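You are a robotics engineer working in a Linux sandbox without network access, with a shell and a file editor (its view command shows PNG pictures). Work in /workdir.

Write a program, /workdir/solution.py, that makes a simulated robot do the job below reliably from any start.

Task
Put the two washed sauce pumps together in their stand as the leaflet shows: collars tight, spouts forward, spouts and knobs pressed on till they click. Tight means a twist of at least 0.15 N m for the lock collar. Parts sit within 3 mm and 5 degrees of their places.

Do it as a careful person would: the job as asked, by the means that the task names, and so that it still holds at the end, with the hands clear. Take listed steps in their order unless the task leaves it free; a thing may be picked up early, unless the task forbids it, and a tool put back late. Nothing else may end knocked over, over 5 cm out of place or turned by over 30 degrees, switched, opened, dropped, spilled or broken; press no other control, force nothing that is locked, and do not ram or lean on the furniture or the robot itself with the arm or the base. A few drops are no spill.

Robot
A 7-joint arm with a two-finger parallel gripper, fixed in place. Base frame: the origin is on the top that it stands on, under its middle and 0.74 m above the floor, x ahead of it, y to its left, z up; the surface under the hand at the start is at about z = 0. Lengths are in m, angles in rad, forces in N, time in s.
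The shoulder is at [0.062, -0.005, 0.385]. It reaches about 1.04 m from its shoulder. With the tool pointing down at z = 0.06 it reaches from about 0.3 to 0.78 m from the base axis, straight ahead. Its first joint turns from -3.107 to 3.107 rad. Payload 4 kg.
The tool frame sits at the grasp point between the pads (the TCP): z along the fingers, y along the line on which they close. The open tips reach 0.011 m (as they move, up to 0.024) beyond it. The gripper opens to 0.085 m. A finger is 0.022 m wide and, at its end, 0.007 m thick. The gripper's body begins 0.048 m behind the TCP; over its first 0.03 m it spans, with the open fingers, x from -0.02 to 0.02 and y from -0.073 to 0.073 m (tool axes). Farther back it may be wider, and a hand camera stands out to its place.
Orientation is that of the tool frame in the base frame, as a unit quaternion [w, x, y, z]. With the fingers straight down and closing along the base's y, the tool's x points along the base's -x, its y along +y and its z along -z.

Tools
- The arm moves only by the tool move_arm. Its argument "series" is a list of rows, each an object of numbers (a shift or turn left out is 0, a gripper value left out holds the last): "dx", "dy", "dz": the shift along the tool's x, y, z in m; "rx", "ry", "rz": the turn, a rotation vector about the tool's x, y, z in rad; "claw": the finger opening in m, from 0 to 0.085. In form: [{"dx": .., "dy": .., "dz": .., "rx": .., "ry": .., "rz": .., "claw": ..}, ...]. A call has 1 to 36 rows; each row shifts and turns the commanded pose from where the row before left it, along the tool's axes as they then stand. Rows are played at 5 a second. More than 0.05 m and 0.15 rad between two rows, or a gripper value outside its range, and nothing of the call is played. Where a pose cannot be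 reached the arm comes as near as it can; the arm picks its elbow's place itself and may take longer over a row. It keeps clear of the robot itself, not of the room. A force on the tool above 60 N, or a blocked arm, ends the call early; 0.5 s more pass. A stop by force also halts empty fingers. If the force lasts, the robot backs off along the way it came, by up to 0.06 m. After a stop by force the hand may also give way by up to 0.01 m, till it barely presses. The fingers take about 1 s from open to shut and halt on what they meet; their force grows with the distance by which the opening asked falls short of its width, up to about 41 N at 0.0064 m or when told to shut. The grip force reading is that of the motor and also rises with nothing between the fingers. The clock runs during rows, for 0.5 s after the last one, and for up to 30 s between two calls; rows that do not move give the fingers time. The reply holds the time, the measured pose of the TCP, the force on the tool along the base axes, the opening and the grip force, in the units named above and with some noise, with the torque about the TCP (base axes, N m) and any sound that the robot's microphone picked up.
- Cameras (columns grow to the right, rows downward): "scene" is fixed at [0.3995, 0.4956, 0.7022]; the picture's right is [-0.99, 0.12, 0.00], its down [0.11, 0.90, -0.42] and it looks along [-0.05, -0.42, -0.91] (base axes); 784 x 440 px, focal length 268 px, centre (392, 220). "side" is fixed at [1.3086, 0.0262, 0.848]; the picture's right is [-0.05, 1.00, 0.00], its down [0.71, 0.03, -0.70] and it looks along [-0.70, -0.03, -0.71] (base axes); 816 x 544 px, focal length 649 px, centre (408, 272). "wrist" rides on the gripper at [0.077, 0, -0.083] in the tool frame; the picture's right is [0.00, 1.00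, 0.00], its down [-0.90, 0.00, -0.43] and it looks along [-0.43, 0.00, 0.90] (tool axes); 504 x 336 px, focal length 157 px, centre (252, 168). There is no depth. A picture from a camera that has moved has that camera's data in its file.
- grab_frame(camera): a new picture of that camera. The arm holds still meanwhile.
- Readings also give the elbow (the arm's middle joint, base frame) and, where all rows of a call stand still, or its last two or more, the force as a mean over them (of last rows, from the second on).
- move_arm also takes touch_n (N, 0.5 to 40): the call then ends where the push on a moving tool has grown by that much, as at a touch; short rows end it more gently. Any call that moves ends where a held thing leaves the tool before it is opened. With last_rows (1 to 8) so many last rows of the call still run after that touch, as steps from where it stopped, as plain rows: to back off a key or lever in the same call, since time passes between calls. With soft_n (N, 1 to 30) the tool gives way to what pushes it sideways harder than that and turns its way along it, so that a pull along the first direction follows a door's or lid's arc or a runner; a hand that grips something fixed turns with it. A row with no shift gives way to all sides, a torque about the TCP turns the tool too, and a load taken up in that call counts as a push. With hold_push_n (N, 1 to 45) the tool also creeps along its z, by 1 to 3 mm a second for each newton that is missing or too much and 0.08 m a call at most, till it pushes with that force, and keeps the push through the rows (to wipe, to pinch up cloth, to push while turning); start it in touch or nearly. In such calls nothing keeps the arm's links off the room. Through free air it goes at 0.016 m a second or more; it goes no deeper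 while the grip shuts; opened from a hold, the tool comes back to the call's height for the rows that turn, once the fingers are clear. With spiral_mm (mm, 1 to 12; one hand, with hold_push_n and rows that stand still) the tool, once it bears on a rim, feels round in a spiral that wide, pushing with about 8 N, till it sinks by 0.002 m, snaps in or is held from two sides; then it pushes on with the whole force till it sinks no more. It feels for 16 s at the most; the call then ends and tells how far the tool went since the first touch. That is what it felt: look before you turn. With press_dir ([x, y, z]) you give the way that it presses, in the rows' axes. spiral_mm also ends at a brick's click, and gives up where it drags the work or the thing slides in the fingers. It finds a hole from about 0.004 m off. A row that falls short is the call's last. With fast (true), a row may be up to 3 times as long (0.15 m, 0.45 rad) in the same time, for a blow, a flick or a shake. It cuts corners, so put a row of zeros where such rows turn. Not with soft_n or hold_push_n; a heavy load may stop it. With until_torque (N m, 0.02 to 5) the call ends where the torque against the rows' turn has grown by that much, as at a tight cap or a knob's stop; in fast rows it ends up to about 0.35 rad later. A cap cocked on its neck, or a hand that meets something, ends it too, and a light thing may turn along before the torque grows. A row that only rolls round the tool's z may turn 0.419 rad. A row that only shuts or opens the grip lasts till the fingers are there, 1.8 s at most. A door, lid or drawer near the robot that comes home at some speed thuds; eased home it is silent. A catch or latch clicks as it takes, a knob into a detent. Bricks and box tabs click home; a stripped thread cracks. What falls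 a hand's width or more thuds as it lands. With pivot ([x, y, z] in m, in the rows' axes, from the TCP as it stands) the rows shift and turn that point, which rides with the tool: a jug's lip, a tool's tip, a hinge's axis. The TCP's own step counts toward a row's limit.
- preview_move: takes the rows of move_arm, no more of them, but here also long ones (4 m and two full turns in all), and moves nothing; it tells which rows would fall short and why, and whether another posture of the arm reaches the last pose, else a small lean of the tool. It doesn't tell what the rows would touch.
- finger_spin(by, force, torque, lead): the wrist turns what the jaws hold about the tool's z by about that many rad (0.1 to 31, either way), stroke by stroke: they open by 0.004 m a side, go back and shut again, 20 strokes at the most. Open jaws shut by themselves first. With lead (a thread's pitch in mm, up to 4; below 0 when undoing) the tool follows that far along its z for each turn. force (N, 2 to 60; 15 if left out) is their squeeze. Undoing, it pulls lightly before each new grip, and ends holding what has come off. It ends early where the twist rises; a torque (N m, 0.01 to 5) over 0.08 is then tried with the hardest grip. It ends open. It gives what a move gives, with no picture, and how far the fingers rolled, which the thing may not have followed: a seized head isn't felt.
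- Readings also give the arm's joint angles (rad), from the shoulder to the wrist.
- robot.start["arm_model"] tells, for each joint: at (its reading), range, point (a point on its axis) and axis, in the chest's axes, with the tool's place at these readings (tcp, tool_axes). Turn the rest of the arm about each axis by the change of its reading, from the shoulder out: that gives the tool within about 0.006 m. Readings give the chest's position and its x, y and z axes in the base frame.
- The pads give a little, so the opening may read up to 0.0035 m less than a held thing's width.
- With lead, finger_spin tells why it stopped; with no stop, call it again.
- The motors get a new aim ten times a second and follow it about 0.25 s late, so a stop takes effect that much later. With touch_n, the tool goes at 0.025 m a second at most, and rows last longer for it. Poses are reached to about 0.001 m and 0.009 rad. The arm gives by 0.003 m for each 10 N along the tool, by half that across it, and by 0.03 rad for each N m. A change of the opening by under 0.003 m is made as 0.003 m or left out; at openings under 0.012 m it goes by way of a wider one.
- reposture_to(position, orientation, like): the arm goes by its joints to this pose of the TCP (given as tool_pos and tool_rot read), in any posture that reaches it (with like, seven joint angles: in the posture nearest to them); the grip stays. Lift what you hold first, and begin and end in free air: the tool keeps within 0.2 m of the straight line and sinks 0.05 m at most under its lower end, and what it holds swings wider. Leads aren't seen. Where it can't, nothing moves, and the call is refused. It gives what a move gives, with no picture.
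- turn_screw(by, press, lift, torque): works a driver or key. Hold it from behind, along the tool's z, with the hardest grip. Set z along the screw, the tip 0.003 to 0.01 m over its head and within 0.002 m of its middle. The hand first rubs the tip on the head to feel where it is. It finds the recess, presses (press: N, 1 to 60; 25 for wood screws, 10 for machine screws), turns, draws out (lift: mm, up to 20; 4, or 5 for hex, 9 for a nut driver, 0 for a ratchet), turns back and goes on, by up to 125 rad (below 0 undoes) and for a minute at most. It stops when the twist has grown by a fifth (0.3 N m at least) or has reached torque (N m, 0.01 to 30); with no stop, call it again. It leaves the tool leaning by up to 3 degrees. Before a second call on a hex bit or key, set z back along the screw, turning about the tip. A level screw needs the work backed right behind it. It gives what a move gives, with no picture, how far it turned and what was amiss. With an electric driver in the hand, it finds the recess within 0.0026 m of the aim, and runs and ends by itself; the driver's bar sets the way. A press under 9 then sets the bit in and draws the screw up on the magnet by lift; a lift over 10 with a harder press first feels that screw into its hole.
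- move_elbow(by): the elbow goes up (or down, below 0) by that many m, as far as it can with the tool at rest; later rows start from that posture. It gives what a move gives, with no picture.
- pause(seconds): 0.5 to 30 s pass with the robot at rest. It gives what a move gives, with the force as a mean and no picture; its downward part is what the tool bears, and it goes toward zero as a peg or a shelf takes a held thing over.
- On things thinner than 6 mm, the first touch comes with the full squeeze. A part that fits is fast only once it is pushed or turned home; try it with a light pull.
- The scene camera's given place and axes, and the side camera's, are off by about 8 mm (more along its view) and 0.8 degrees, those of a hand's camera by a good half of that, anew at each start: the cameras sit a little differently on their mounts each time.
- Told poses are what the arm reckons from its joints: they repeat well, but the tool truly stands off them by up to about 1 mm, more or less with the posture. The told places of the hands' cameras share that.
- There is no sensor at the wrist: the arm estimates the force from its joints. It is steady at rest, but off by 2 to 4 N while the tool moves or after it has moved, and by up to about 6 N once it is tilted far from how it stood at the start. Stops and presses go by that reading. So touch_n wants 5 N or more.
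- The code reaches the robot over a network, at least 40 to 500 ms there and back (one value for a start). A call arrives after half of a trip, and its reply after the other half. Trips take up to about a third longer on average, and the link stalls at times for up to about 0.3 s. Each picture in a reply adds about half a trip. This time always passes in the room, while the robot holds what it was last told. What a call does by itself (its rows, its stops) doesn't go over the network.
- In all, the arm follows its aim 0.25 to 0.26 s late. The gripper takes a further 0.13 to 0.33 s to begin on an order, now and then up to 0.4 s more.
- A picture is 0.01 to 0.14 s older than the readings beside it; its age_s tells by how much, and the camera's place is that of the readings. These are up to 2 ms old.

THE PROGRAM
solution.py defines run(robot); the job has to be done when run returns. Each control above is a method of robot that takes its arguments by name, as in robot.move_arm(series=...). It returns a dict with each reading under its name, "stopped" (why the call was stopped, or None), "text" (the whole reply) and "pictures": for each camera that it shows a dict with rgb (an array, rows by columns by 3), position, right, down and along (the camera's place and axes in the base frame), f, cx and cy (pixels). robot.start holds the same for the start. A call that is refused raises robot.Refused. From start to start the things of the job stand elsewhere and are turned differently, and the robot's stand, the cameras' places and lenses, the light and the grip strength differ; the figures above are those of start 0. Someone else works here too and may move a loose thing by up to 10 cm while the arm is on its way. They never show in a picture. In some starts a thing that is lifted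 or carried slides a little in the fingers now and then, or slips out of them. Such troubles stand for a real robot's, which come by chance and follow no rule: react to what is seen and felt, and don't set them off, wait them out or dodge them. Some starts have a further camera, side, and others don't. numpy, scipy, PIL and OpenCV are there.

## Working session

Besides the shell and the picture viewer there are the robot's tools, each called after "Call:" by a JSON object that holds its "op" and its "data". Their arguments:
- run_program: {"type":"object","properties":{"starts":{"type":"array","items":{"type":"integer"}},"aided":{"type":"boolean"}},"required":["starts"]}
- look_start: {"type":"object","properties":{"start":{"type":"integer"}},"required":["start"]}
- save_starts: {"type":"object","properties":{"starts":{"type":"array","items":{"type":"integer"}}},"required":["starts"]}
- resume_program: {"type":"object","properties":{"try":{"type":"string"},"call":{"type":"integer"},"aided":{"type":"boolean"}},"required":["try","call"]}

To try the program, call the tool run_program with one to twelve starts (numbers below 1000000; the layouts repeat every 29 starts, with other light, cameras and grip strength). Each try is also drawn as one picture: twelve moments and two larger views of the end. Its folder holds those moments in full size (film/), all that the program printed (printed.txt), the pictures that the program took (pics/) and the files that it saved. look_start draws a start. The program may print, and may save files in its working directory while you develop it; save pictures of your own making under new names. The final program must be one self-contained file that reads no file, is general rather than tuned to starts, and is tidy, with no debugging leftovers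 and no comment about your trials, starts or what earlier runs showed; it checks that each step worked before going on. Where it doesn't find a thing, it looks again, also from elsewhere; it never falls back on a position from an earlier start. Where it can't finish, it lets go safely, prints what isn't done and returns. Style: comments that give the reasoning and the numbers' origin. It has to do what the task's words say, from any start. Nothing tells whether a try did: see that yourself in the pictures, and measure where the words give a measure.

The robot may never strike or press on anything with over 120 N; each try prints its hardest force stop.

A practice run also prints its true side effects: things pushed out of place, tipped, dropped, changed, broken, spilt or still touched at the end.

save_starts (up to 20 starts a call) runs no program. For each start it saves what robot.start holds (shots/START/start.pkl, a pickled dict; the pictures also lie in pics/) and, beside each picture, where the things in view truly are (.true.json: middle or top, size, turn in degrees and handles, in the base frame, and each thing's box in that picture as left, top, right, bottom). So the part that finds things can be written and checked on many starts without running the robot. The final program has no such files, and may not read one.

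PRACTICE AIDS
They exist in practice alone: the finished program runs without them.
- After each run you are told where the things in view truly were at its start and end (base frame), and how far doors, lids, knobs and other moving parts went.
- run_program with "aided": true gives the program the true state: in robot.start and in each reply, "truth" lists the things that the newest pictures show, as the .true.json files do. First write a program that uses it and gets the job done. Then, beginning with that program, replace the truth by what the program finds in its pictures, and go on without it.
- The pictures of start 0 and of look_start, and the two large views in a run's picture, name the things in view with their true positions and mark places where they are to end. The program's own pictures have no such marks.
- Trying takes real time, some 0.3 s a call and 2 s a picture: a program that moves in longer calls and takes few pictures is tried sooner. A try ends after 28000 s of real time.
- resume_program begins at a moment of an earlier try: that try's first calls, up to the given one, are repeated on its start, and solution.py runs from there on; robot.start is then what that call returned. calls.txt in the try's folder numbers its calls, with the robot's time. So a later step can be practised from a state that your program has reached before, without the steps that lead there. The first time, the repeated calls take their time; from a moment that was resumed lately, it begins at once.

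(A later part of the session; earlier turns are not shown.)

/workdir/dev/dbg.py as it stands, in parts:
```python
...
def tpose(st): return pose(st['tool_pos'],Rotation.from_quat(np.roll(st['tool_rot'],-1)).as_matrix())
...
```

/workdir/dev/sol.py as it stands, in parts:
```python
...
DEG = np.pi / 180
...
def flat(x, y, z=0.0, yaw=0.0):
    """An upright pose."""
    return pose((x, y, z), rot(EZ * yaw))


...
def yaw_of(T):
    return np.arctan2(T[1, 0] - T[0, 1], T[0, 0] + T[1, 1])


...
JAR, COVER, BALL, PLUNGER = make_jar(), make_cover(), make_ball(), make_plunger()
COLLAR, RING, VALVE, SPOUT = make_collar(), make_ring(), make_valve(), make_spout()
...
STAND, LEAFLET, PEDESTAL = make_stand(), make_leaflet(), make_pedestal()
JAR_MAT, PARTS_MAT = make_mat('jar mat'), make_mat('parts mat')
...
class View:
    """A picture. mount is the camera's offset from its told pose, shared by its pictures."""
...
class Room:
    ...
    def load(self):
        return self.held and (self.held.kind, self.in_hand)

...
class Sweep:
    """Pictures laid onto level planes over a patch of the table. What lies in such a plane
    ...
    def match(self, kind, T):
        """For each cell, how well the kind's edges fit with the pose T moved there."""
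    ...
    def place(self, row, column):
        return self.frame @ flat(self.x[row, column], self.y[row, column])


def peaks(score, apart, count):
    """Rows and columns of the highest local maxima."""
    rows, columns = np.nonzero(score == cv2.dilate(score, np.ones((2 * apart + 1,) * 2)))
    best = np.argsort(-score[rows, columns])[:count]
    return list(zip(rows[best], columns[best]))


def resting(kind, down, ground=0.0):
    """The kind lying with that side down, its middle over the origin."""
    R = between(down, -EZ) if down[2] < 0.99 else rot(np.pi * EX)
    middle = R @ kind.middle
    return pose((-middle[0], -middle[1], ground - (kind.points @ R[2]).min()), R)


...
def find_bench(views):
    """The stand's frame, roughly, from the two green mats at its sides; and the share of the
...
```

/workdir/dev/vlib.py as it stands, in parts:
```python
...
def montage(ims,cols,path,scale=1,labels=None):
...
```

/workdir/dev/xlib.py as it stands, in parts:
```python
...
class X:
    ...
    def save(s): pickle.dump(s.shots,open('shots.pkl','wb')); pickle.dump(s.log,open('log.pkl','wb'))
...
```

```bash
cd /workdir && cat src/e_arm.py src/f_room.py
```

```text
# ---------------------------------------------------------------------------
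# The arm: what it reaches, and its moves.
# ---------------------------------------------------------------------------

class Trouble(Exception):
    """A step went wrong; looking again and starting the step anew may mend it."""


# From the arm's model: the shoulder, and the lengths to elbow, wrist and TCP.
SHOULDER = np.array([0.06, 0, 0.385])
UPPER_ARM, FOREARM, HAND_LENGTH = 0.4208, 0.3143, 0.3095
# The elbow's range puts the wrist 0.244 to 0.735 m from the shoulder; some is kept to spare.
NEAREST, FARTHEST = 0.258, 0.722
DOWN = np.diag([-1.0, 1, -1])


def to_chart(T):
    """A tool pose as the arm feels it: the wrist's radius and bearing, the TCP's height, and
    the tool's roll and lean against that bearing. The last joint's stop lies at roll 0, so a
    straight line between two such points never runs into it."""
    wrist = T[:3, 3] - HAND_LENGTH * T[:3, 2] - SHOULDER
    bearing = np.arctan2(wrist[1], wrist[0])
    R = rot(-bearing * EZ) @ T[:3, :3]
    lean = between(-EZ, R[:, 2])
    roll = yaw_of(lean.T @ R @ DOWN) % (2 * np.pi)
    return np.array([norm(wrist[:2]), bearing, T[2, 3], roll, *cv2.Rodrigues(lean)[0][:2, 0]])


def from_chart(point):
    """The inverse; a wrist out of reach is drawn in to the nearest radius that it has."""
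    radius, bearing, height, roll = point[:4]
    R = rot(bearing * EZ) @ rot([*point[4:], 0]) @ rot(roll * EZ) @ DOWN
    rise = height - HAND_LENGTH * R[2, 2] - SHOULDER[2]
    limits = np.array([NEAREST - 4 * MM, FARTHEST + 4 * MM])
    radius = np.clip(radius, *np.sqrt(np.maximum(limits ** 2 - rise ** 2, 0)))
    p = SHOULDER + radius * np.array([np.cos(bearing), np.sin(bearing), 0]) + HAND_LENGTH * R[:, 2]
    return pose((p[0], p[1], height), R)


def strain(T):
    """How awkward tool poses are with the elbow up: 0 for easy, infinite if out of reach."""
    axis = T[..., :3, 2]
    wrist = T[..., :3, 3] - HAND_LENGTH * axis - SHOULDER
    far, out = norm(wrist), unit(wrist * (1, 1, 0))
    cosine = (UPPER_ARM ** 2 + far ** 2 - FOREARM ** 2) / (2 * UPPER_ARM * far)
    lift = (np.arcsin(wrist[..., 2] / far) + np.arccos(np.clip(cosine, -1, 1)))[..., None]
    forearm = unit(wrist - UPPER_ARM * (np.cos(lift) * out + np.sin(lift) * EZ))
    side = np.cross(EZ, out)
    Q = np.stack([np.cross(side, forearm), side, forearm], -2) @ T[..., :3, :3]
    bend = np.arccos(np.clip(Q[..., 2, 2], -1, 1))
    # Joints 5 and 7 share the twist. With the wrist nearly straight, joint 5 need not turn.
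    twist = -np.arctan2(Q[..., 1, 0] - Q[..., 0, 1], Q[..., 0, 0] + Q[..., 1, 1])
    fifth = np.arctan2(-Q[..., 1, 2], np.abs(Q[..., 0, 2]) + 0.1) * np.sign(Q[..., 0, 2])
    seventh = np.maximum(np.abs(wrap(twist - np.pi) - fifth), np.abs(wrap(twist - np.pi)))

    def ramp(value, easy, limit):
        share = np.maximum((value - easy) / (limit - easy), 0)
        return np.where(share > 1, np.inf, 2 * share ** 2)

    # Joint 6 ends at 2.04 rad and joint 7 at 3.05 rad.
    return (ramp(far, 0.67, FARTHEST) + ramp(far, 0.30, NEAREST) + ramp(bend, 1.6, 1.95)
            + ramp(seventh, 2.1, 2.8) + ramp(np.abs(fifth), 0.7, 2.2))


def shifted(T, by):
    return pose(by) @ T


def row_count(A, B, stride=0.046):
    """Rows needed between two poses: one may hold 0.05 m and 0.15 rad."""
    distance, angle = gap(A, B)
    return max(distance / stride, angle / 0.135)


def as_rows(T, poses):
    rows = []
    for goal in poses:
        step = inv(T) @ goal
        values = map(float, (*step[:3, 3], *rotvec(step[:3, :3])))
        rows.append(dict(zip(('dx', 'dy', 'dz', 'rx', 'ry', 'rz'), values)))
        T = goal
    return rows


class Arm:
    def __init__(self, robot):
        self.robot = robot
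        self.mount = np.zeros(6)
        self.read(robot.start)

    def read(self, reply):
        turned = Rotation.from_quat(np.roll(reply['tool_rot'], -1)).as_matrix()
        self.T = pose(reply['tool_pos'], turned)
        self.width = min(max(reply['gripper_width'], 0), 0.085)
        self.reply, self.stop = reply, reply['stopped'] or ''
        if 'left the tool' in self.stop:
            raise Trouble('the part slipped out of the fingers')

    def chart(self):
        """The present chart point; the last joint tells on which side of its stop it is."""
        point = to_chart(self.T)
        roll = self.reply['joint angles'][6] + np.pi
        point[3] += 2 * np.pi * round((roll - point[3]) / (2 * np.pi))
        return point

    def play(self, poses, claw=None, **options):
        """Go through poses that lie a row apart. A touch that was asked for ends it quietly."""
        for first in range(0, len(poses), 36):
            rows = as_rows(self.T, poses[first:first + 36])
            if claw is not None:
                rows[0]['claw'] = float(claw)
            self.read(self.robot.move_arm(series=rows, **options))
            if self.stop and 'as was asked' in self.stop:
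                return
            if self.stop:
                raise Trouble(f'the arm was stopped ({self.stop})')
            if any('out of reach' in key for key in self.reply):
                raise Trouble('a pose was out of reach')

    def follow(self, path, claw=None, stride=0.046, **options):
        """Go along a path from the present pose, easing in and out."""
        path = [self.T] + list(path)
        marks = np.cumsum([0] + [row_count(a, b, stride) + 1e-6 for a, b in zip(path, path[1:])])
        speeds = np.r_[0.5, np.ones(int(np.ceil(max(marks[-1] - 1.2, 0)))), 0.5, 0.2]
        places = np.interp(np.cumsum(speeds) / speeds.sum() * marks[-1], marks, range(len(path)))
        places = [(min(int(p), len(path) - 2), p) for p in places]
        self.play([blend(path[k], path[k + 1], p - k) for k, p in places], claw, **options)

    def settle(self, T):
        """A move ends about 1 mm off; small moves that follow take most of that out."""
        for _ in range(3):
            distance, angle = gap(self.T, T)
            if distance < 0.35 * MM and angle < 0.3 * DEG:
                return
            self.follow([T]) if row_count(self.T, T) > 0.2 else self.play([T])

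    def feel(self, T, force=8):
        """Creep towards a pose; whether something stopped the tool on the way."""
        count = int(np.ceil(row_count(self.T, T, 4 * MM)))
        self.play([blend(self.T, T, (k + 1) / count) for k in range(count)], touch_n=force)
        return bool(self.stop)

    def jaws(self, opening):
        self.read(self.robot.move_arm(series=[{'claw': float(opening)}]))

    def can_follow(self, path):
        """Ask the robot whether it would keep to a path; it knows its own elbow best."""
        pick = np.unique(np.linspace(0, len(path) - 1, 30).round().astype(int))
        try:
            reply = self.robot.preview_move(series=as_rows(self.T, [path[k] for k in pick]))
        except self.robot.Refused:
            return False
        return 'would fall short' not in reply

    def snap(self):
        picture = self.robot.grab_frame(camera='wrist')['pictures']['wrist']
        return View(picture, self.mount, self.T, self.width)


# ---------------------------------------------------------------------------
# The room: what stands where, free ways through it, and places to look from.
# ---------------------------------------------------------------------------

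# Room to spare on the way: the arm cuts corners by about a centimetre at full speed.
TRAVEL_ROOM = 18 * MM


class Obstacles:
    """Points on everything that the hand has to keep clear of, over a level floor."""

    def __init__(self, things, floor=0.0):
        self.points = np.vstack([apply(t.T, t.kind.points) for t in things])
        self.floor = floor

    def room(self, shape, corners, T, enough):
        """How far a shape at a pose is from them; more than enough is not worked out."""
        world = apply(T, corners)
        low, high = world.min(0) - enough, world.max(0) + enough
        P = self.points
        for k in (2, 0, 1):
            P = P[(P[:, k] > low[k]) & (P[:, k] < high[k])]
        least = min(world[:, 2].min() - self.floor, enough)
        return min(least, shape.distance(apply(inv(T), P)).min()) if len(P) else least

    def hand_room(self, T, width, load=None, enough=TRAVEL_ROOM):
        """The same for the hand, and for a load in it: a kind and its pose in the tool frame."""
        shape = hand(round(width / MM))
        least = self.room(shape, shape.corners, T, enough)
        if load:
            least = min(least, self.room(load[0], load[0].points, T @ load[1], enough))
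        return least


def chart_line(a, b):
    """Poses from one chart point to another, the first left out, about half a row apart."""
    change = np.abs(b - a)
    length = norm(change[:3] * (1, max(a[0], b[0]) + 0.2, 1)) + HAND_LENGTH * norm(change[4:])
    count = int(max(length / 0.025, (change[1] + change[3]) / 0.12)) + 1
    return [from_chart(a + (b - a) * (k + 1) / count) for k in range(count)]


def route(start, goal, obstacles, width, load=None):
    """The lowest free way from a chart point to a pose, or None. Low is best for a part that
    might slip."""
    end = to_chart(goal)
    # Next to its two ends the way can't have more room than they have.
    ends = [obstacles.hand_room(T, width, load) - 2 * MM for T in (from_chart(start), goal)]

    def free(poses, needed):
        return all(obstacles.hand_room(T, width, load) >= needed for T in poses)

    direct = chart_line(start, end)
    if free(direct, TRAVEL_ROOM - 2 * MM):
        return direct[:-1] + [goal]
    for height in np.arange(max(start[2], end[2]) + 1e-3, 0.56, 0.025):
        first, last = (np.r_[p[:2], height, p[3:]] for p in (start, end))
        over = chart_line(first, last)
        if free(over[len(over) // 2:] + over[:len(over) // 2], TRAVEL_ROOM - 2 * MM):
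            rise, sink = chart_line(start, first), chart_line(last, end)
            if free(rise, min(ends[0], 4 * MM)) and free(sink, min(ends[1], 4 * MM)):
                return rise + over + sink[:-1] + [goal]
            return None
    return None


def travel_cost(start, T):
    """Roughly the seconds that it takes from a chart point to a pose."""
    change = np.abs(to_chart(T) - start)
    return max(norm(change[:3] * (1, 0.5, 1)) / 0.23, (change[3] + norm(change[4:])) / 0.67)


def tool_turns():
    """Tool orientations to choose from: upright, or leaning by 20 or 40 degrees."""
    leans = [np.eye(3)] + [rot(lean * DEG * np.array([np.cos(a), np.sin(a), 0]))
                           for lean in (20, 40) for a in np.arange(8) * np.pi / 4]
    return np.array([lean @ rot(a * EZ) @ DOWN for lean in leans for a in np.arange(12) * np.pi / 6])


TOOL_TURNS = tool_turns()
# The camera's place in the tool frame, and a line of sight from it that the fingers leave
# free: 17 degrees off the tool's axis, a little above the middle of the picture.
LENS, SIGHT = np.array([0.077, 0, -0.083]), np.array([-0.29, 0, 0.957])


class Room:
    """What the robot knows of the things round it, and its moves among them."""

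    def __init__(self, robot):
        self.arm = Arm(robot)
        self.things = [Thing(PEDESTAL, np.eye(4))]
        self.views = []
        self.held, self.in_hand = None, None
        # Until the things are known, the hand keeps above the tallest, the leaflet (0.27 m).
        self.floor = 0.285

    def of(self, kind):
        return [t for t in self.things if t.kind is kind]

    def others(self, *left_out):
        return [t for t in self.things if t is not self.held and t not in left_out]

    def obstacles(self, *left_out):
        return Obstacles(self.others(*left_out), self.floor)

    def load(self):
        return self.held and (self.held.kind, self.in_hand)

    def snap(self):
        view = self.arm.snap()
        if self.held:
            self.held.T = view.tool @ self.in_hand
            view.held = Thing(self.held.kind, self.held.T)
        self.views.append(view)
        return view

    def way_to(self, T, opening=None):
        width = max(self.arm.width, opening or 0)
        return route(self.arm.chart(), T, self.obstacles(), width, self.load())

    def travel(self, T, opening=None):
        way = self.way_to(T, opening)
        if way is None:
            raise Trouble('no free way was found')
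        self.arm.follow(way, opening)

    def look_at(self, point, distance=0.2, wish=EZ, unlike=(), target=None):
        """Take a picture of a point from about that far and from about the wished direction,
        from another side than these earlier pictures."""
        toward = np.tile(-TOOL_TURNS @ SIGHT, (3, 1))
        extra = np.repeat([0, 0.06, 0.13], len(TOOL_TURNS))
        eyes = point + toward * (distance + extra)[:, None]
        poses = np.tile(np.eye(4), (len(eyes), 1, 1))
        poses[:, :3, :3] = np.tile(TOOL_TURNS, (3, 1, 1))
        poses[:, :3, 3] = eyes - poses[:, :3, :3] @ LENS
        cost = strain(poses) + 25 * extra + 12 * (1 - toward @ unit(wish)) + 3 * (1 + poses[:, 2, 2])
        for view in unlike:
            apart = np.arccos(np.clip(toward @ unit(view.T[:3, 3] - point), -1, 1))
            cost += 4 * np.maximum(1 - apart / (30 * DEG), 0)
        start, obstacles = self.arm.chart(), self.obstacles()
        order = [k for k in np.argsort(cost) if np.isfinite(cost[k])]
        order.sort(key=lambda k: cost[k] + 0.35 * travel_cost(start, poses[k]))
        blocks = [(t.kind, inv(t.T)) for t in self.others(target)]
        tries = 0
        for k in order:
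            ahead = point + 0.02 * toward[k]
            if (obstacles.hand_room(poses[k], self.arm.width, self.load()) < TRAVEL_ROOM
                    or any(kind.hides(apply(back, [ahead]), apply(back, eyes[k]))[0]
                           for kind, back in blocks)):
                continue
            way = self.way_to(poses[k])
            if way and self.arm.can_follow(way):
                self.arm.follow(way)
                return self.snap()
            tries += 1
            if tries > 10:
                break
        raise Trouble('no place to look from was found')
```

```bash
cd /workdir && cat src/g_find.py src/h_survey.py; cat dev/dbg.py dev/collect.py build.py
```

```text
# ---------------------------------------------------------------------------
# Finding things anywhere on the table.
# ---------------------------------------------------------------------------

class Sweep:
    """Pictures laid onto level planes over a patch of the table. What lies in such a plane
    falls onto the same cells from every point of view; the rest is smeared out."""

    def __init__(self, views, frame, low, high, cell):
        self.views, self.frame, self.low, self.cell = views, frame, np.array(low), cell
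        self.size = tuple(np.ceil((np.array(high) - low) / cell).astype(int))
        x, y = np.meshgrid(*(np.arange(n) * cell for n in self.size))
        self.x, self.y = (x + low[0]).astype(np.float32), (y + low[1]).astype(np.float32)
        self.layers = {}

    def _laid(self, z, source):
        """Each picture's source on the plane, with a weight that favours near, steep sight."""
        to_frame = np.array([[self.cell, 0, self.low[0]], [0, self.cell, self.low[1]],
                             [0, 0, z], [0, 0, 1]])
        for view in self.views:
            lens = np.array([[view.f, 0, view.centre[0]], [0, view.f, view.centre[1]], [0, 0, 1]])
            H = lens @ (inv(view.T) @ self.frame @ to_frame)[:3]
            eye = apply(inv(self.frame), view.T[:3, 3]).tolist()
            rise = eye[2] - z
            weight = rise ** 4 / ((self.x - eye[0]) ** 2 + (self.y - eye[1]) ** 2 + rise ** 2) ** 3
            ahead = cv2.warpPerspective(view.clear(), H, self.size, flags=cv2.WARP_INVERSE_MAP)
            depth = (inv(view.T) @ self.frame)[2].tolist()
            weight *= ahead * (depth[0] * self.x + depth[1] * self.y + depth[2] * z + depth[3] > 0)
            yield weight, cv2.warpPerspective(source(view), H, self.size, borderMode=cv2.BORDER_REPLICATE,
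                                              flags=cv2.WARP_INVERSE_MAP | cv2.INTER_LINEAR)

    def colour(self, name, z):
        total, weights = 0, 0.05
        for weight, mask in self._laid(z, lambda view: view.mask(name)):
            total, weights = total + weight * mask, weights + weight
        return total / weights

    def edges(self, level, heading):
        """Evidence of an edge in a plane (levels are 6 mm apart) along one of 12 headings."""
        if level not in self.layers:
            total, weights = 0, 0.3
            for weight, image in self._laid(level * 6 * MM, lambda view: view.image):
                gx, gy = (cv2.Sobel(image, -1, *order, ksize=1) for order in ((1, 0), (0, 1)))
                xx, yy, xy = (cv2.transform(v, np.ones((1, 3))) for v in (gx * gx, gy * gy, gx * gy))
                # Twice the gradient's angle, so that dark on light counts like light on dark.
                # It saturates at 25 grey levels, and clutter of all headings cancels out.
                scale = weight / (xx + yy + 25 ** 2)
                total, weights = total + np.dstack([(yy - xx) * scale, -2 * xy * scale]), weights + weight
            self.layers[level] = cv2.GaussianBlur(total / weights[..., None], (0, 0), 0.6)
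        if (level, heading) not in self.layers:
            twice = 2 * heading * np.pi / 12
            along = cv2.transform(self.layers[level], np.array([[np.cos(twice), np.sin(twice)]]))
            self.layers[level, heading] = np.pad(along, self.BORDER)
        return self.layers[level, heading]

    BORDER = 40

    def match(self, kind, T):
        """For each cell, how well the kind's edges fit with the pose T moved there."""
        eye = apply(inv(T), EZ * 5)
        P, tangent, _ = kind.edges(eye)
        shown = ~kind.hides(P, eye)
        P, tangent = apply(T, P[shown]), unit(tangent[shown]) @ T[:3, :3].T
        level = np.abs(tangent[:, 2]) < 0.7
        keys = np.c_[P[:, :2] / self.cell + self.BORDER, P[:, 2] / (6 * MM),
                     np.arctan2(tangent[:, 1], tangent[:, 0]) * 12 / np.pi][level].round().astype(int)
        keys = keys[::max(1, len(keys) // 70)]
        total = np.zeros(self.size[::-1], np.float32)
        for x, y, z, heading in keys:
            total += self.edges(max(z, 0), heading % 12)[y:y + self.size[1], x:x + self.size[0]]
        return total / len(keys)

    def place(self, row, column):
        return self.frame @ flat(self.x[row, column], self.y[row, column])


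def peaks(score, apart, count):
    """Rows and columns of the highest local maxima."""
    rows, columns = np.nonzero(score == cv2.dilate(score, np.ones((2 * apart + 1,) * 2)))
    best = np.argsort(-score[rows, columns])[:count]
    return list(zip(rows[best], columns[best]))


def resting(kind, down, ground=0.0):
    """The kind lying with that side down, its middle over the origin."""
    R = between(down, -EZ) if down[2] < 0.99 else rot(np.pi * EX)
    middle = R @ kind.middle
    return pose((-middle[0], -middle[1], ground - (kind.points @ R[2]).min()), R)


# The mats' middles in the frame of the stand (x forward). They may lie some cm off these.
MAT_PLACES = {PARTS_MAT: (0.0, 0.245), JAR_MAT: (0.0, -0.235)}


def find_bench(views):
    """The stand's frame, roughly, from the two green mats at its sides; and the share of the
    less visible mat that shows."""
    sweep = Sweep(views, np.eye(4), (-0.6, -1.1), (1.2, 1.1), 0.01)
    green = (sweep.colour('green', MAT_TOP) > 0.2).astype(np.float32)
    x, y = np.meshgrid(*[np.arange(-45, 46) * 0.01] * 2)
    best = (-1, None, 0)
    for yaw in np.arange(0, 360, 5) * DEG:
        ahead, left = np.cos(yaw) * x + np.sin(yaw) * y, np.cos(yaw) * y - np.sin(yaw) * x
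        shares = []
        for place in MAT_PLACES.values():
            mat = (np.abs(ahead - place[0]) < MAT_HALF[0]) & (np.abs(left - place[1]) < MAT_HALF[1])
            shares.append(cv2.filter2D(green, -1, (mat / mat.sum()).astype(np.float32),
                                       borderType=cv2.BORDER_CONSTANT))
        # The stand faces the table's front, and so away from the robot.
        score = (shares[0] + shares[1]) * (np.cos(yaw) * sweep.x + np.sin(yaw) * sweep.y > 0)
        cell = np.unravel_index(score.argmax(), score.shape)
        if score[cell] > best[0]:
            best = (score[cell], sweep.place(*cell) @ flat(0, 0, 0, yaw), min(s[cell] for s in shares))
    return best[1:]


# ---------------------------------------------------------------------------
# The survey: one look over the whole bench.
# ---------------------------------------------------------------------------

def look_round(room):
    """Find the bench, and take pictures of all of it from above."""
    arm = room.arm
    start = arm.robot.start['pictures']
    views = [View(p, np.zeros(6), *((arm.T, arm.width) if name == 'wrist' else ()))
             for name, p in start.items()]
    arm.follow([shifted(arm.T, EZ * max(0.34 - arm.T[2, 3], 0.01))], 0.085)
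    frame, share = find_bench(views)
    for bearing in (0, 45, -45, 90, -90):
        if share > 0.3:
            break
        views.append(room.look_at(rot(bearing * DEG * EZ) @ EX * 0.5, 0.45))
        frame, share = find_bench(views)
    if share < 0.3:
        raise Trouble('the two green mats were not found')
    # Two rows of pictures, a fifth of a metre apart, so that each spot shows in several. The
    # hand is turned differently for the rows, which lays bare how the camera is mounted.
    ys = np.array([-0.42, -0.21, 0, 0.21, 0.42]) * np.sign(apply(inv(frame), arm.T[:3, 3])[1] or 1) * -1
    stops = [(0.08, y, EX) for y in ys] + [(-0.13, y, EY * np.sign(y + 0.01)) for y in ys[::-1]]
    for x, y, side in stops:
        room.look_at(apply(frame, (x, y, 0)), 0.39, frame[:3, :3] @ (EZ + 0.35 * side))
    return frame
from sol import *
from vlib import montage,truth,load_start
import pickle,glob,json
from PIL import Image
def crop(v,things=(),X=None,rad=0.06,out=300,others=(),hand_too=False):
    h_,w_=v.image.shape[:2]
    if X is None: s=out/h_; o0=np.zeros(2); size=(int(w_*s),out)
    else:
        u=v.project(np.array(X)); h=rad*v.f/max(apply(inv(v.T),X)[2],0.02); s=out/(2*h); o0=u-h; size=(out,out)
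    src=v.image*(0.5+0.5*v.clear()[...,None]) if hand_too else v.image
    im=cv2.warpAffine(src,np.array([[s,0,-o0[0]*s],[0,s,-o0[1]*s]]),size,flags=cv2.INTER_CUBIC).clip(0,255).astype(np.uint8)
    for t in things:
        for tr in traces(t,[v],others):
            tr.locate()
            for p in (tr.pixels-o0)*s: cv2.circle(im,(int(p[0]*16),int(p[1]*16)),12,(255,0,255),-1,cv2.LINE_AA,4)
    return im
def tpose(st): return pose(st['tool_pos'],Rotation.from_quat(np.roll(st['tool_rot'],-1)).as_matrix())
def old_views(run,mount):
    S=pickle.load(open(f'/workdir/runs/{run}/shots.pkl','rb'))
    return [View(s['pictures']['wrist'],mount,tpose(s['state']),s['state']['gripper_width']) if 'wrist' in s['pictures'] else None for s in S],S
def show(t): return '%s %s yaw %.1f tilt %.1f'%(t.kind.name,np.round(t.middle*1000,1),yaw_of(t.T)/DEG,tilt_of(t.T)/DEG)

import pickle,time
class Spy:
    def __init__(s,r): s.r=r; s.log=[]; s.start=r.start; s.Refused=r.Refused
    def __getattr__(s,n):
        def f(**k):
            out=getattr(s.r,n)(**k); s.log.append((n,k,out)); return out
        return f
def run(robot):
    robot=Spy(robot); t0=time.time()
    room=Room(robot)
    try: frame=look_round(room)
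    finally: pickle.dump((robot.start,robot.log),open('log.pkl','wb'))
    print('%.0f s'%(time.time()-t0),sum(n=='preview_move' for n,_,_ in robot.log),'previews; lowest elbow',min(o['elbow'][2] for n,_,o in robot.log if 'elbow' in o))
import glob,sys
src=''.join(open(f).read() for f in sorted(glob.glob('/workdir/src/*.py')))
open('/workdir/dev/sol.py','w').write(src)
if len(sys.argv)>1:
    open('/workdir/solution.py','w').write(src if sys.argv[1]=='final' else "import sys\nsys.path.insert(0,'/workdir/dev')\n"+src+open('/workdir/dev/'+sys.argv[1]+'.py').read())
```

```bash
cd /workdir && ls runs | tail -20; ls runs/017_start0; python3 - <<'E'
import pickle
s,l=pickle.load(open('runs/017_start0/log.pkl','rb'))
print([n for n,_,_ in l])
for n,k,o in l:
    if n=='grab_frame': print(o.keys(), [ (t.get('name'),t.get('middle')) for t in o['truth']][:20] if isinstance(o['truth'],list) else o['truth']); break
E
```

```text
003_start4
004_start4
005_start4
006_start2
007_start4
008_start4
009_start4
010_start4
011_start4
012_start4
013_start4
014_start4
015_start4
016_start4
017_start0
017_start12
017_start2
017_start23
017_start6
017_start9
calls.txt
film
film.png
log.pkl
pics
printed.txt
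solution.py
['move_arm', 'preview_move', 'move_arm', 'grab_frame', 'preview_move', 'move_arm', 'grab_frame', 'preview_move', 'move_arm', 'grab_frame', 'preview_move', 'move_arm', 'grab_frame', 'preview_move', 'move_arm', 'grab_frame', 'preview_move', 'move_arm', 'grab_frame', 'preview_move', 'move_arm', 'grab_frame', 'preview_move', 'move_arm', 'grab_frame', 'preview_move', 'move_arm', 'grab_frame', 'preview_move', 'move_arm', 'grab_frame']
dict_keys(['stopped', 'text', 'taken', 'truth', 'pictures']) [('sauce jar', None), ('pump cover', None), ('valve ball', None), ('pump plunger', None), ('portion ring', None), ('outlet valve', None), ('sauce jar', None), ('pump cover', None), ('valve ball', None), ('pump plunger', None), ('portion ring', None), ('outlet valve', None), ('lock collar', None), ('ketchup knob', None), ('sauce spout', None), ('lock collar', None)]
```

View /workdir/start0/pics/000_side.png

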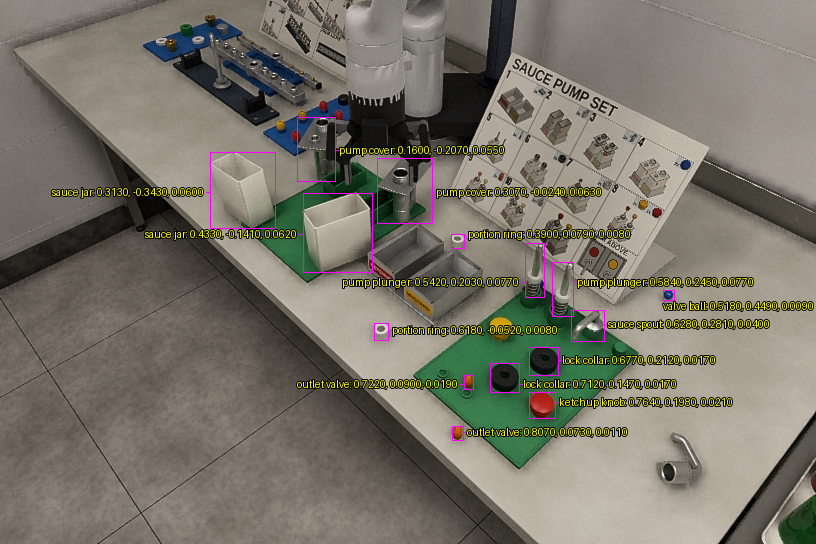

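```bash
cd /workdir && cat dev/vlib.py | head -60; python3 - <<'E'
import pickle
s,l=pickle.load(open('runs/017_start0/log.pkl','rb'))
for n,k,o in l:
    if n=='grab_frame':
        for t in o['truth']: print(t)
        break
E
cat >> dev/dbg.py <<'E'

def survey_log(run,mount=None):
    """views of a Spy log"""
    s,l=pickle.load(open(f'/workdir/runs/{run}/log.pkl','rb'))
    mount=np.zeros(6) if mount is None else mount
    st=s; V=[]; tr=[]
    for n,k,o in l:
        if 'tool_pos' in o and n!='preview_move': st=o
        if n=='grab_frame' and 'wrist' in o['pictures']:
            V.append(View(o['pictures']['wrist'],mount,tpose(st),st['gripper_width'])); tr.append(o.get('truth'))
    return s,V,tr
E
cd dev && python3 - <<'E'
from dbg import *
s,V,tr=survey_log('017_start2')
ims=[v.image.clip(0,255).astype(np.uint8) for v in V]
rows=[np.hstack(ims[i:i+3]) for i in (0,3,6)]
Image.fromarray(np.vstack(rows)).save('/tmp/a.png')
E
```

```text
import numpy as np, pickle, json, cv2
from PIL import Image, ImageDraw
def load_start(s): return pickle.load(open(f'/workdir/shots/{s}/start.pkl','rb'))
def truth(s):
    T={}
    for c in ['scene','side','wrist']:
        for t in json.load(open(f'/workdir/shots/{s}/pics/000_{c}.true.json'))['things']:
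            T[(t['name'],tuple(t['centre']))]=t
    return list(T.values())
def camR(p): return np.array([p['right'],p['down'],p['along']]).T
def ray(p,u,v): return camR(p)@np.array([(u-p['cx'])/p['f'],(v-p['cy'])/p['f'],1])
def onz(p,u,v,z=0):
    d=ray(p,u,v); o=np.array(p['position']); return o+d*(z-o[2])/d[2]
def proj(p,X):
    c=(np.atleast_2d(X)-p['position'])@camR(p); return np.c_[p['cx']+p['f']*c[:,0]/c[:,2],p['cy']+p['f']*c[:,1]/c[:,2]]
def montage(ims,cols,path,scale=1,labels=None):
    ims=[cv2.resize(i,None,fx=scale,fy=scale,interpolation=cv2.INTER_CUBIC if scale>1 else cv2.INTER_AREA) if scale!=1 else i for i in ims]
    h=max(i.shape[0] for i in ims); w=max(i.shape[1] for i in ims); rows=-(-len(ims)//cols)
    W=np.zeros((rows*h,cols*w,3),np.uint8)
    for k,i in enumerate(ims):
        i=np.ascontiguousarray(i if i.ndim==3 else np.dstack([i]*3)).astype(np.uint8).copy()
        cv2.putText(i,str(labels[k] if labels else k),(3,16),0,0.55,(255,255,0),2)
        W[k//cols*h:k//cols*h+i.shape[0],k%cols*w:k%cols*w+i.shape[1]]=i
    Image.fromarray(W).save(path,quality=90)
{'name': 'sauce jar', 'centre': [0.313, -0.343, 0.06], 'size': [0.058, 0.108, 0.108], 'yaw': -44.0, 'tilt': 7, 'foot_top_z': [0.0, 0.12]}
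{'name': 'pump cover', 'centre': [0.16, -0.207, 0.055], 'size': [0.062, 0.112, 0.11], 'yaw': 79.0, 'tilt': 0, 'foot_top_z': [0.0, 0.11]}
{'name': 'valve ball', 'centre': [0.518, 0.449, 0.009], 'size': [0.017, 0.017, 0.017], 'yaw': -45.0, 'tilt': 0, 'foot_top_z': [0.0, 0.017]}
{'name': 'pump plunger', 'centre': [0.542, 0.203, 0.077], 'size': [0.025, 0.025, 0.137], 'yaw': -135.0, 'tilt': 0, 'foot_top_z': [0.008, 0.145]}
{'name': 'portion ring', 'centre': [0.618, -0.052, 0.008], 'size': [0.024, 0.024, 0.016], 'yaw': 85.0, 'tilt': 0, 'foot_top_z': [0.0, 0.016]}
{'name': 'outlet valve', 'centre': [0.722, 0.09, 0.019], 'size': [0.014, 0.014, 0.022], 'yaw': 140.0, 'tilt': 0, 'foot_top_z': [0.008, 0.03]}
{'name': 'sauce jar', 'centre': [0.433, -0.141, 0.062], 'size': [0.058, 0.108, 0.108], 'yaw': 31.0, 'tilt': 0, 'foot_top_z': [0.008, 0.116]}
{'name': 'pump cover', 'centre': [0.307, -0.024, 0.063], 'size': [0.062, 0.112, 0.11], 'yaw': -115.0, 'tilt': 0, 'foot_top_z': [0.008, 0.118]}
{'name': 'valve ball', 'centre': [0.506, 0.222, 0.017], 'size': [0.017, 0.017, 0.017], 'yaw': -67.0, 'tilt': 0, 'foot_top_z': [0.008, 0.025]}
{'name': 'pump plunger', 'centre': [0.584, 0.245, 0.077], 'size': [0.025, 0.025, 0.137], 'yaw': -135.0, 'tilt': 0, 'foot_top_z': [0.008, 0.145]}
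{'name': 'portion ring', 'centre': [0.39, 0.079, 0.008], 'size': [0.024, 0.024, 0.016], 'yaw': -1.0, 'tilt': 0, 'foot_top_z': [0.0, 0.016]}
{'name': 'outlet valve', 'centre': [0.807, 0.073, 0.011], 'size': [0.014, 0.014, 0.022], 'yaw': -91.0, 'tilt': 0, 'foot_top_z': [0.0, 0.022]}
{'name': 'lock collar', 'centre': [0.712, 0.147, 0.017], 'size': [0.043, 0.043, 0.018], 'yaw': -135.0, 'tilt': 0, 'foot_top_z': [0.008, 0.026]}
{'name': 'ketchup knob', 'centre': [0.764, 0.198, 0.021], 'size': [0.036, 0.036, 0.026], 'yaw': -135.0, 'tilt': 0, 'foot_top_z': [0.008, 0.034]}
{'name': 'sauce spout', 'centre': [0.628, 0.281, 0.04], 'size': [0.03, 0.078, 0.064], 'yaw': 45.0, 'tilt': 0, 'foot_top_z': [0.008, 0.072]}
{'name': 'lock collar', 'centre': [0.677, 0.212, 0.017], 'size': [0.043, 0.043, 0.018], 'yaw': -179.0, 'tilt': 0, 'foot_top_z': [0.008, 0.026]}
```

View /tmp/a.png

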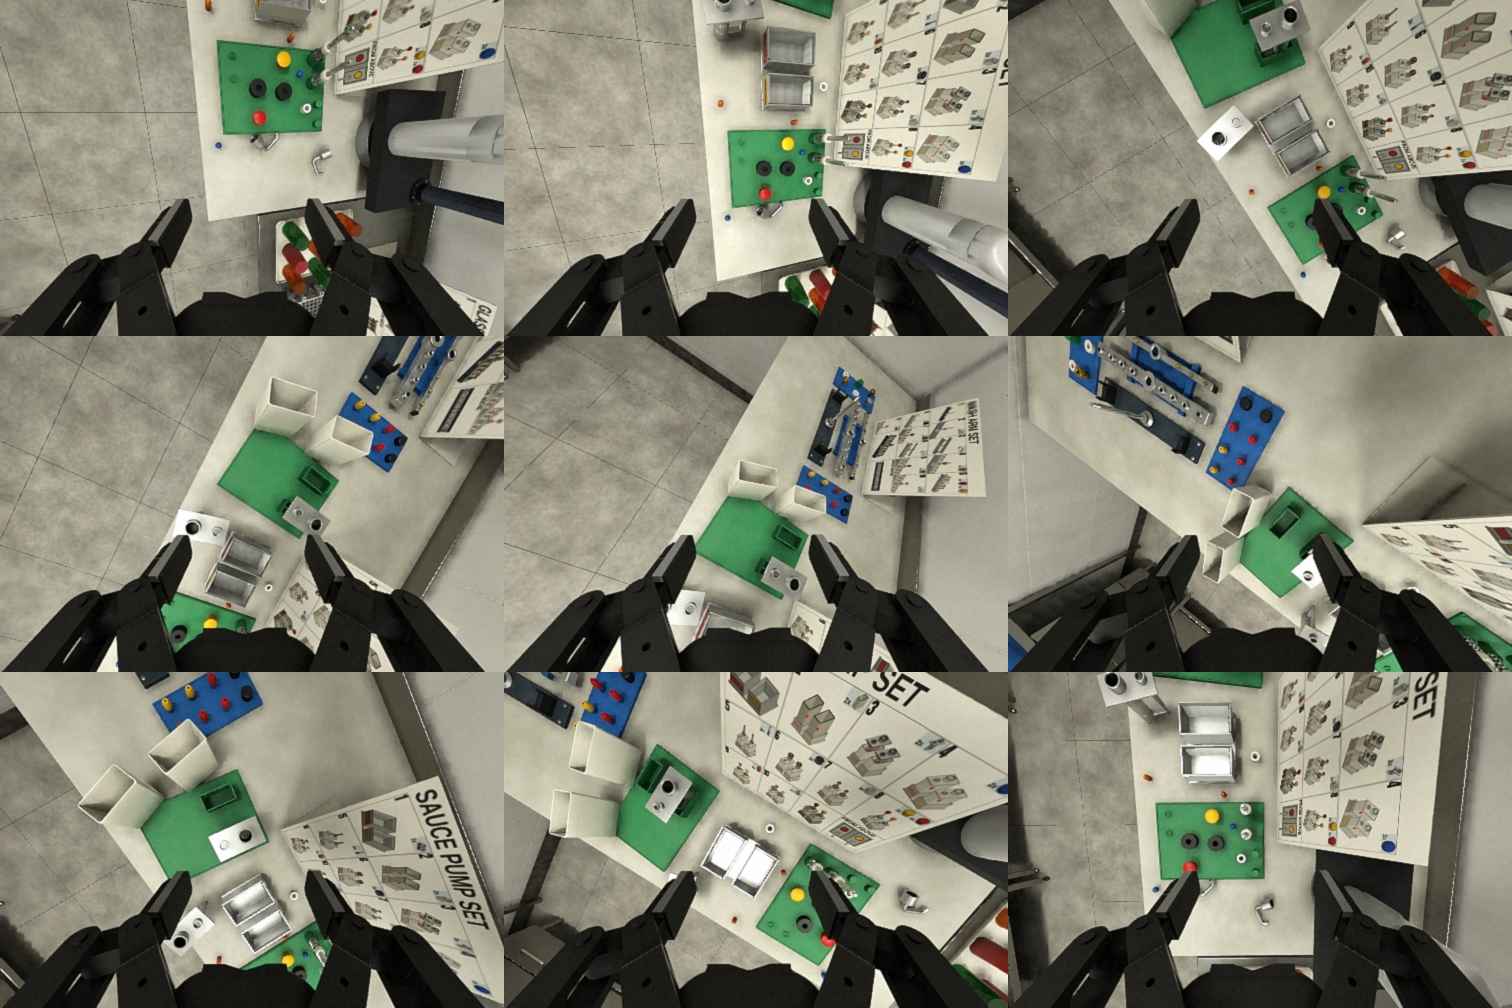

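```bash
cd /workdir && python3 build.py && cd dev && cat > t1.py <<'E'
from dbg import *
import time,sys
W=pickle.load(open('W.pkl','rb'))
s,V,tr=survey_log('017_start'+sys.argv[1])
frame,share=find_bench(V); print(share,frame[:3,3],yaw_of(frame)/DEG)
t0=time.time()
sw=Sweep(V,frame,(-0.33,-0.56),(0.27,0.58),0.0025)
ims=[]
for kind,down in ((STAND,0),(JAR,0),(COVER,0),(PARTS_MAT,0),(COLLAR,0),(RING,0),(PLUNGER,0),(SPOUT,0)):
    best=None
    n={0:1,1:72,2:36}[kind.turns]
    for g in ((0,) if kind in (STAND,PARTS_MAT) else (0,0.008)):
        for a in range(n):
            m=sw.match(kind,flat(0,0,0,a*5*DEG)@resting(kind,kind.rests[0],g))
            best=m if best is None else np.maximum(best,m)
    pk=peaks(best,8,5)
    print(kind.name,'%.1f s'%(time.time()-t0),[(np.round(sw.place(*p)[:2,3]*1000).astype(int).tolist(),round(float(best[p]),2)) for p in pk])
    ims.append(np.clip(best*400,0,255))
montage(ims,8,'/tmp/a.png',0.8)
seen={}
for T in tr:
    for t in T: seen[(t['name'],tuple(t['centre']))]=t
for k in sorted(seen): print(k,seen[k]['tilt'],end='; ')
E
python3 t1.py 2
```

```text
0.8244514 [ 0.38999999 -0.41        0.        ] 0.0Traceback (most recent call last):
  File "/workdir/dev/t1.py", line 14, in <module>
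    m=sw.match(kind,flat(0,0,0,a*5*DEG)@resting(kind,kind.rests[0],g))
  File "/workdir/dev/sol.py", line 1148, in match
    total += self.edges(max(z, 0), heading % 12)[y:y + self.size[1], x:x + self.size[0]]
ValueError: operands could not be broadcast together with shapes (457,241) (456,241) (457,241) 
```

View /tmp/a.png

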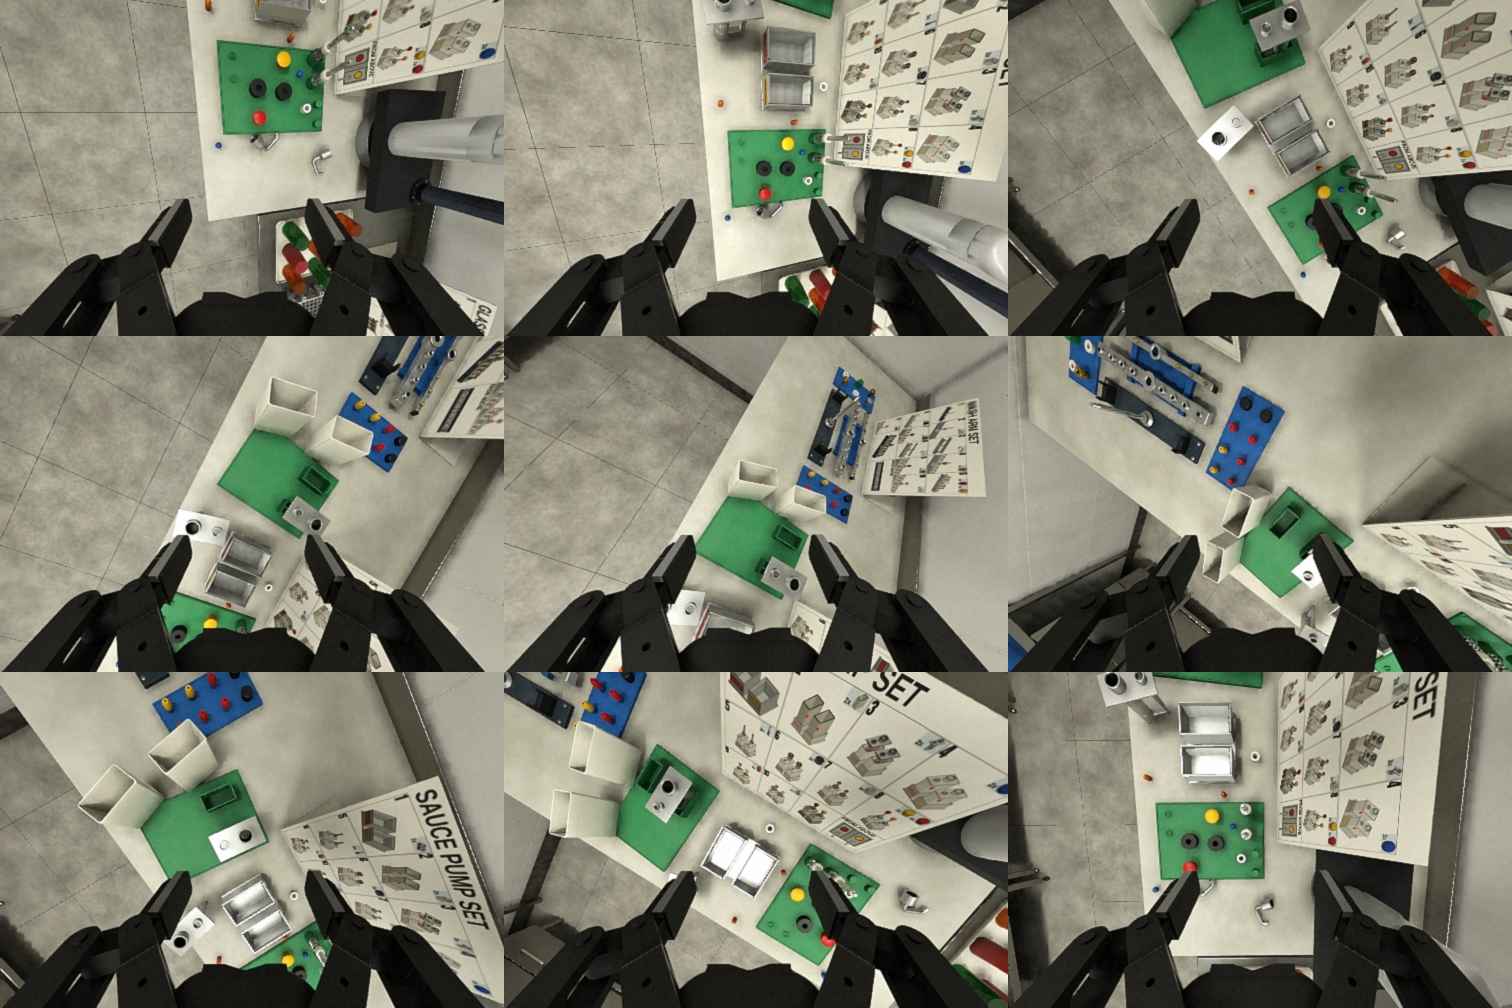

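```bash
cd /workdir && sed -i 's/BORDER = 40/BORDER = 80/' src/g_find.py && python3 build.py && cd dev && python3 t1.py 2
```

```text
0.8244514 [ 0.38999999 -0.41        0.        ] 0.0
stand 0.3 s [([387, -387], 0.61), ([387, -485], 0.35), ([387, -457], 0.3), ([390, -292], 0.27), ([235, -180], 0.24)]
jar 0.9 s [([327, -820], 0.53), ([322, -602], 0.52), ([532, -475], 0.49), ([490, -810], 0.44), ([125, -880], 0.37)]
cover 2.3 s [([532, -475], 0.53), ([322, -602], 0.53), ([122, -887], 0.35), ([565, -467], 0.33), ([287, -600], 0.31)]
parts mat 2.9 s [([400, -137], 0.63), ([390, -662], 0.6), ([460, -137], 0.46), ([460, -355], 0.42), ([460, -402], 0.37)]
collar 3.2 s [([452, -140], 0.57), ([382, -135], 0.53), ([450, -67], 0.49), ([387, -207], 0.45), ([110, -903], 0.31)]
ring 3.2 s [([312, -93], 0.62), ([272, -365], 0.54), ([177, -903], 0.46), ([562, 0], 0.4), ([115, -900], 0.39)]
plunger 3.6 s [([270, -367], 0.36), ([295, -160], 0.33), ([295, -220], 0.28), ([562, 0], 0.27), ([120, -932], 0.24)]
spout 5.0 s [([367, -227], 0.3), ([480, -53], 0.28), ([140, -887], 0.28), ([425, -15], 0.27), ([115, -905], 0.27)]
('ketchup knob', (0.45, -0.07, 0.021)) 0; ('lock collar', (0.378, -0.137, 0.017)) 0; ('lock collar', (0.45, -0.143, 0.017)) 0; ('outlet valve', (0.355, -0.27, 0.011)) 0; ('outlet valve', (0.558, -0.315, 0.011)) 0; ('portion ring', (0.268, -0.366, 0.008)) 0; ('portion ring', (0.309, -0.095, 0.016)) 0; ('pump cover', (0.318, -0.604, 0.063)) 0; ('pump cover', (0.529, -0.478, 0.055)) 0; ('pump plunger', (0.29, -0.223, 0.077)) 0; ('pump plunger', (0.29, -0.164, 0.077)) 0; ('sauce jar', (0.323, -0.813, 0.058)) 10; ('sauce jar', (0.486, -0.802, 0.061)) 8; ('sauce spout', (0.427, -0.014, 0.015)) 109; ('valve ball', (0.331, -0.183, 0.017)) 0; ('valve ball', (0.559, -0.003, 0.009))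 0; 
```

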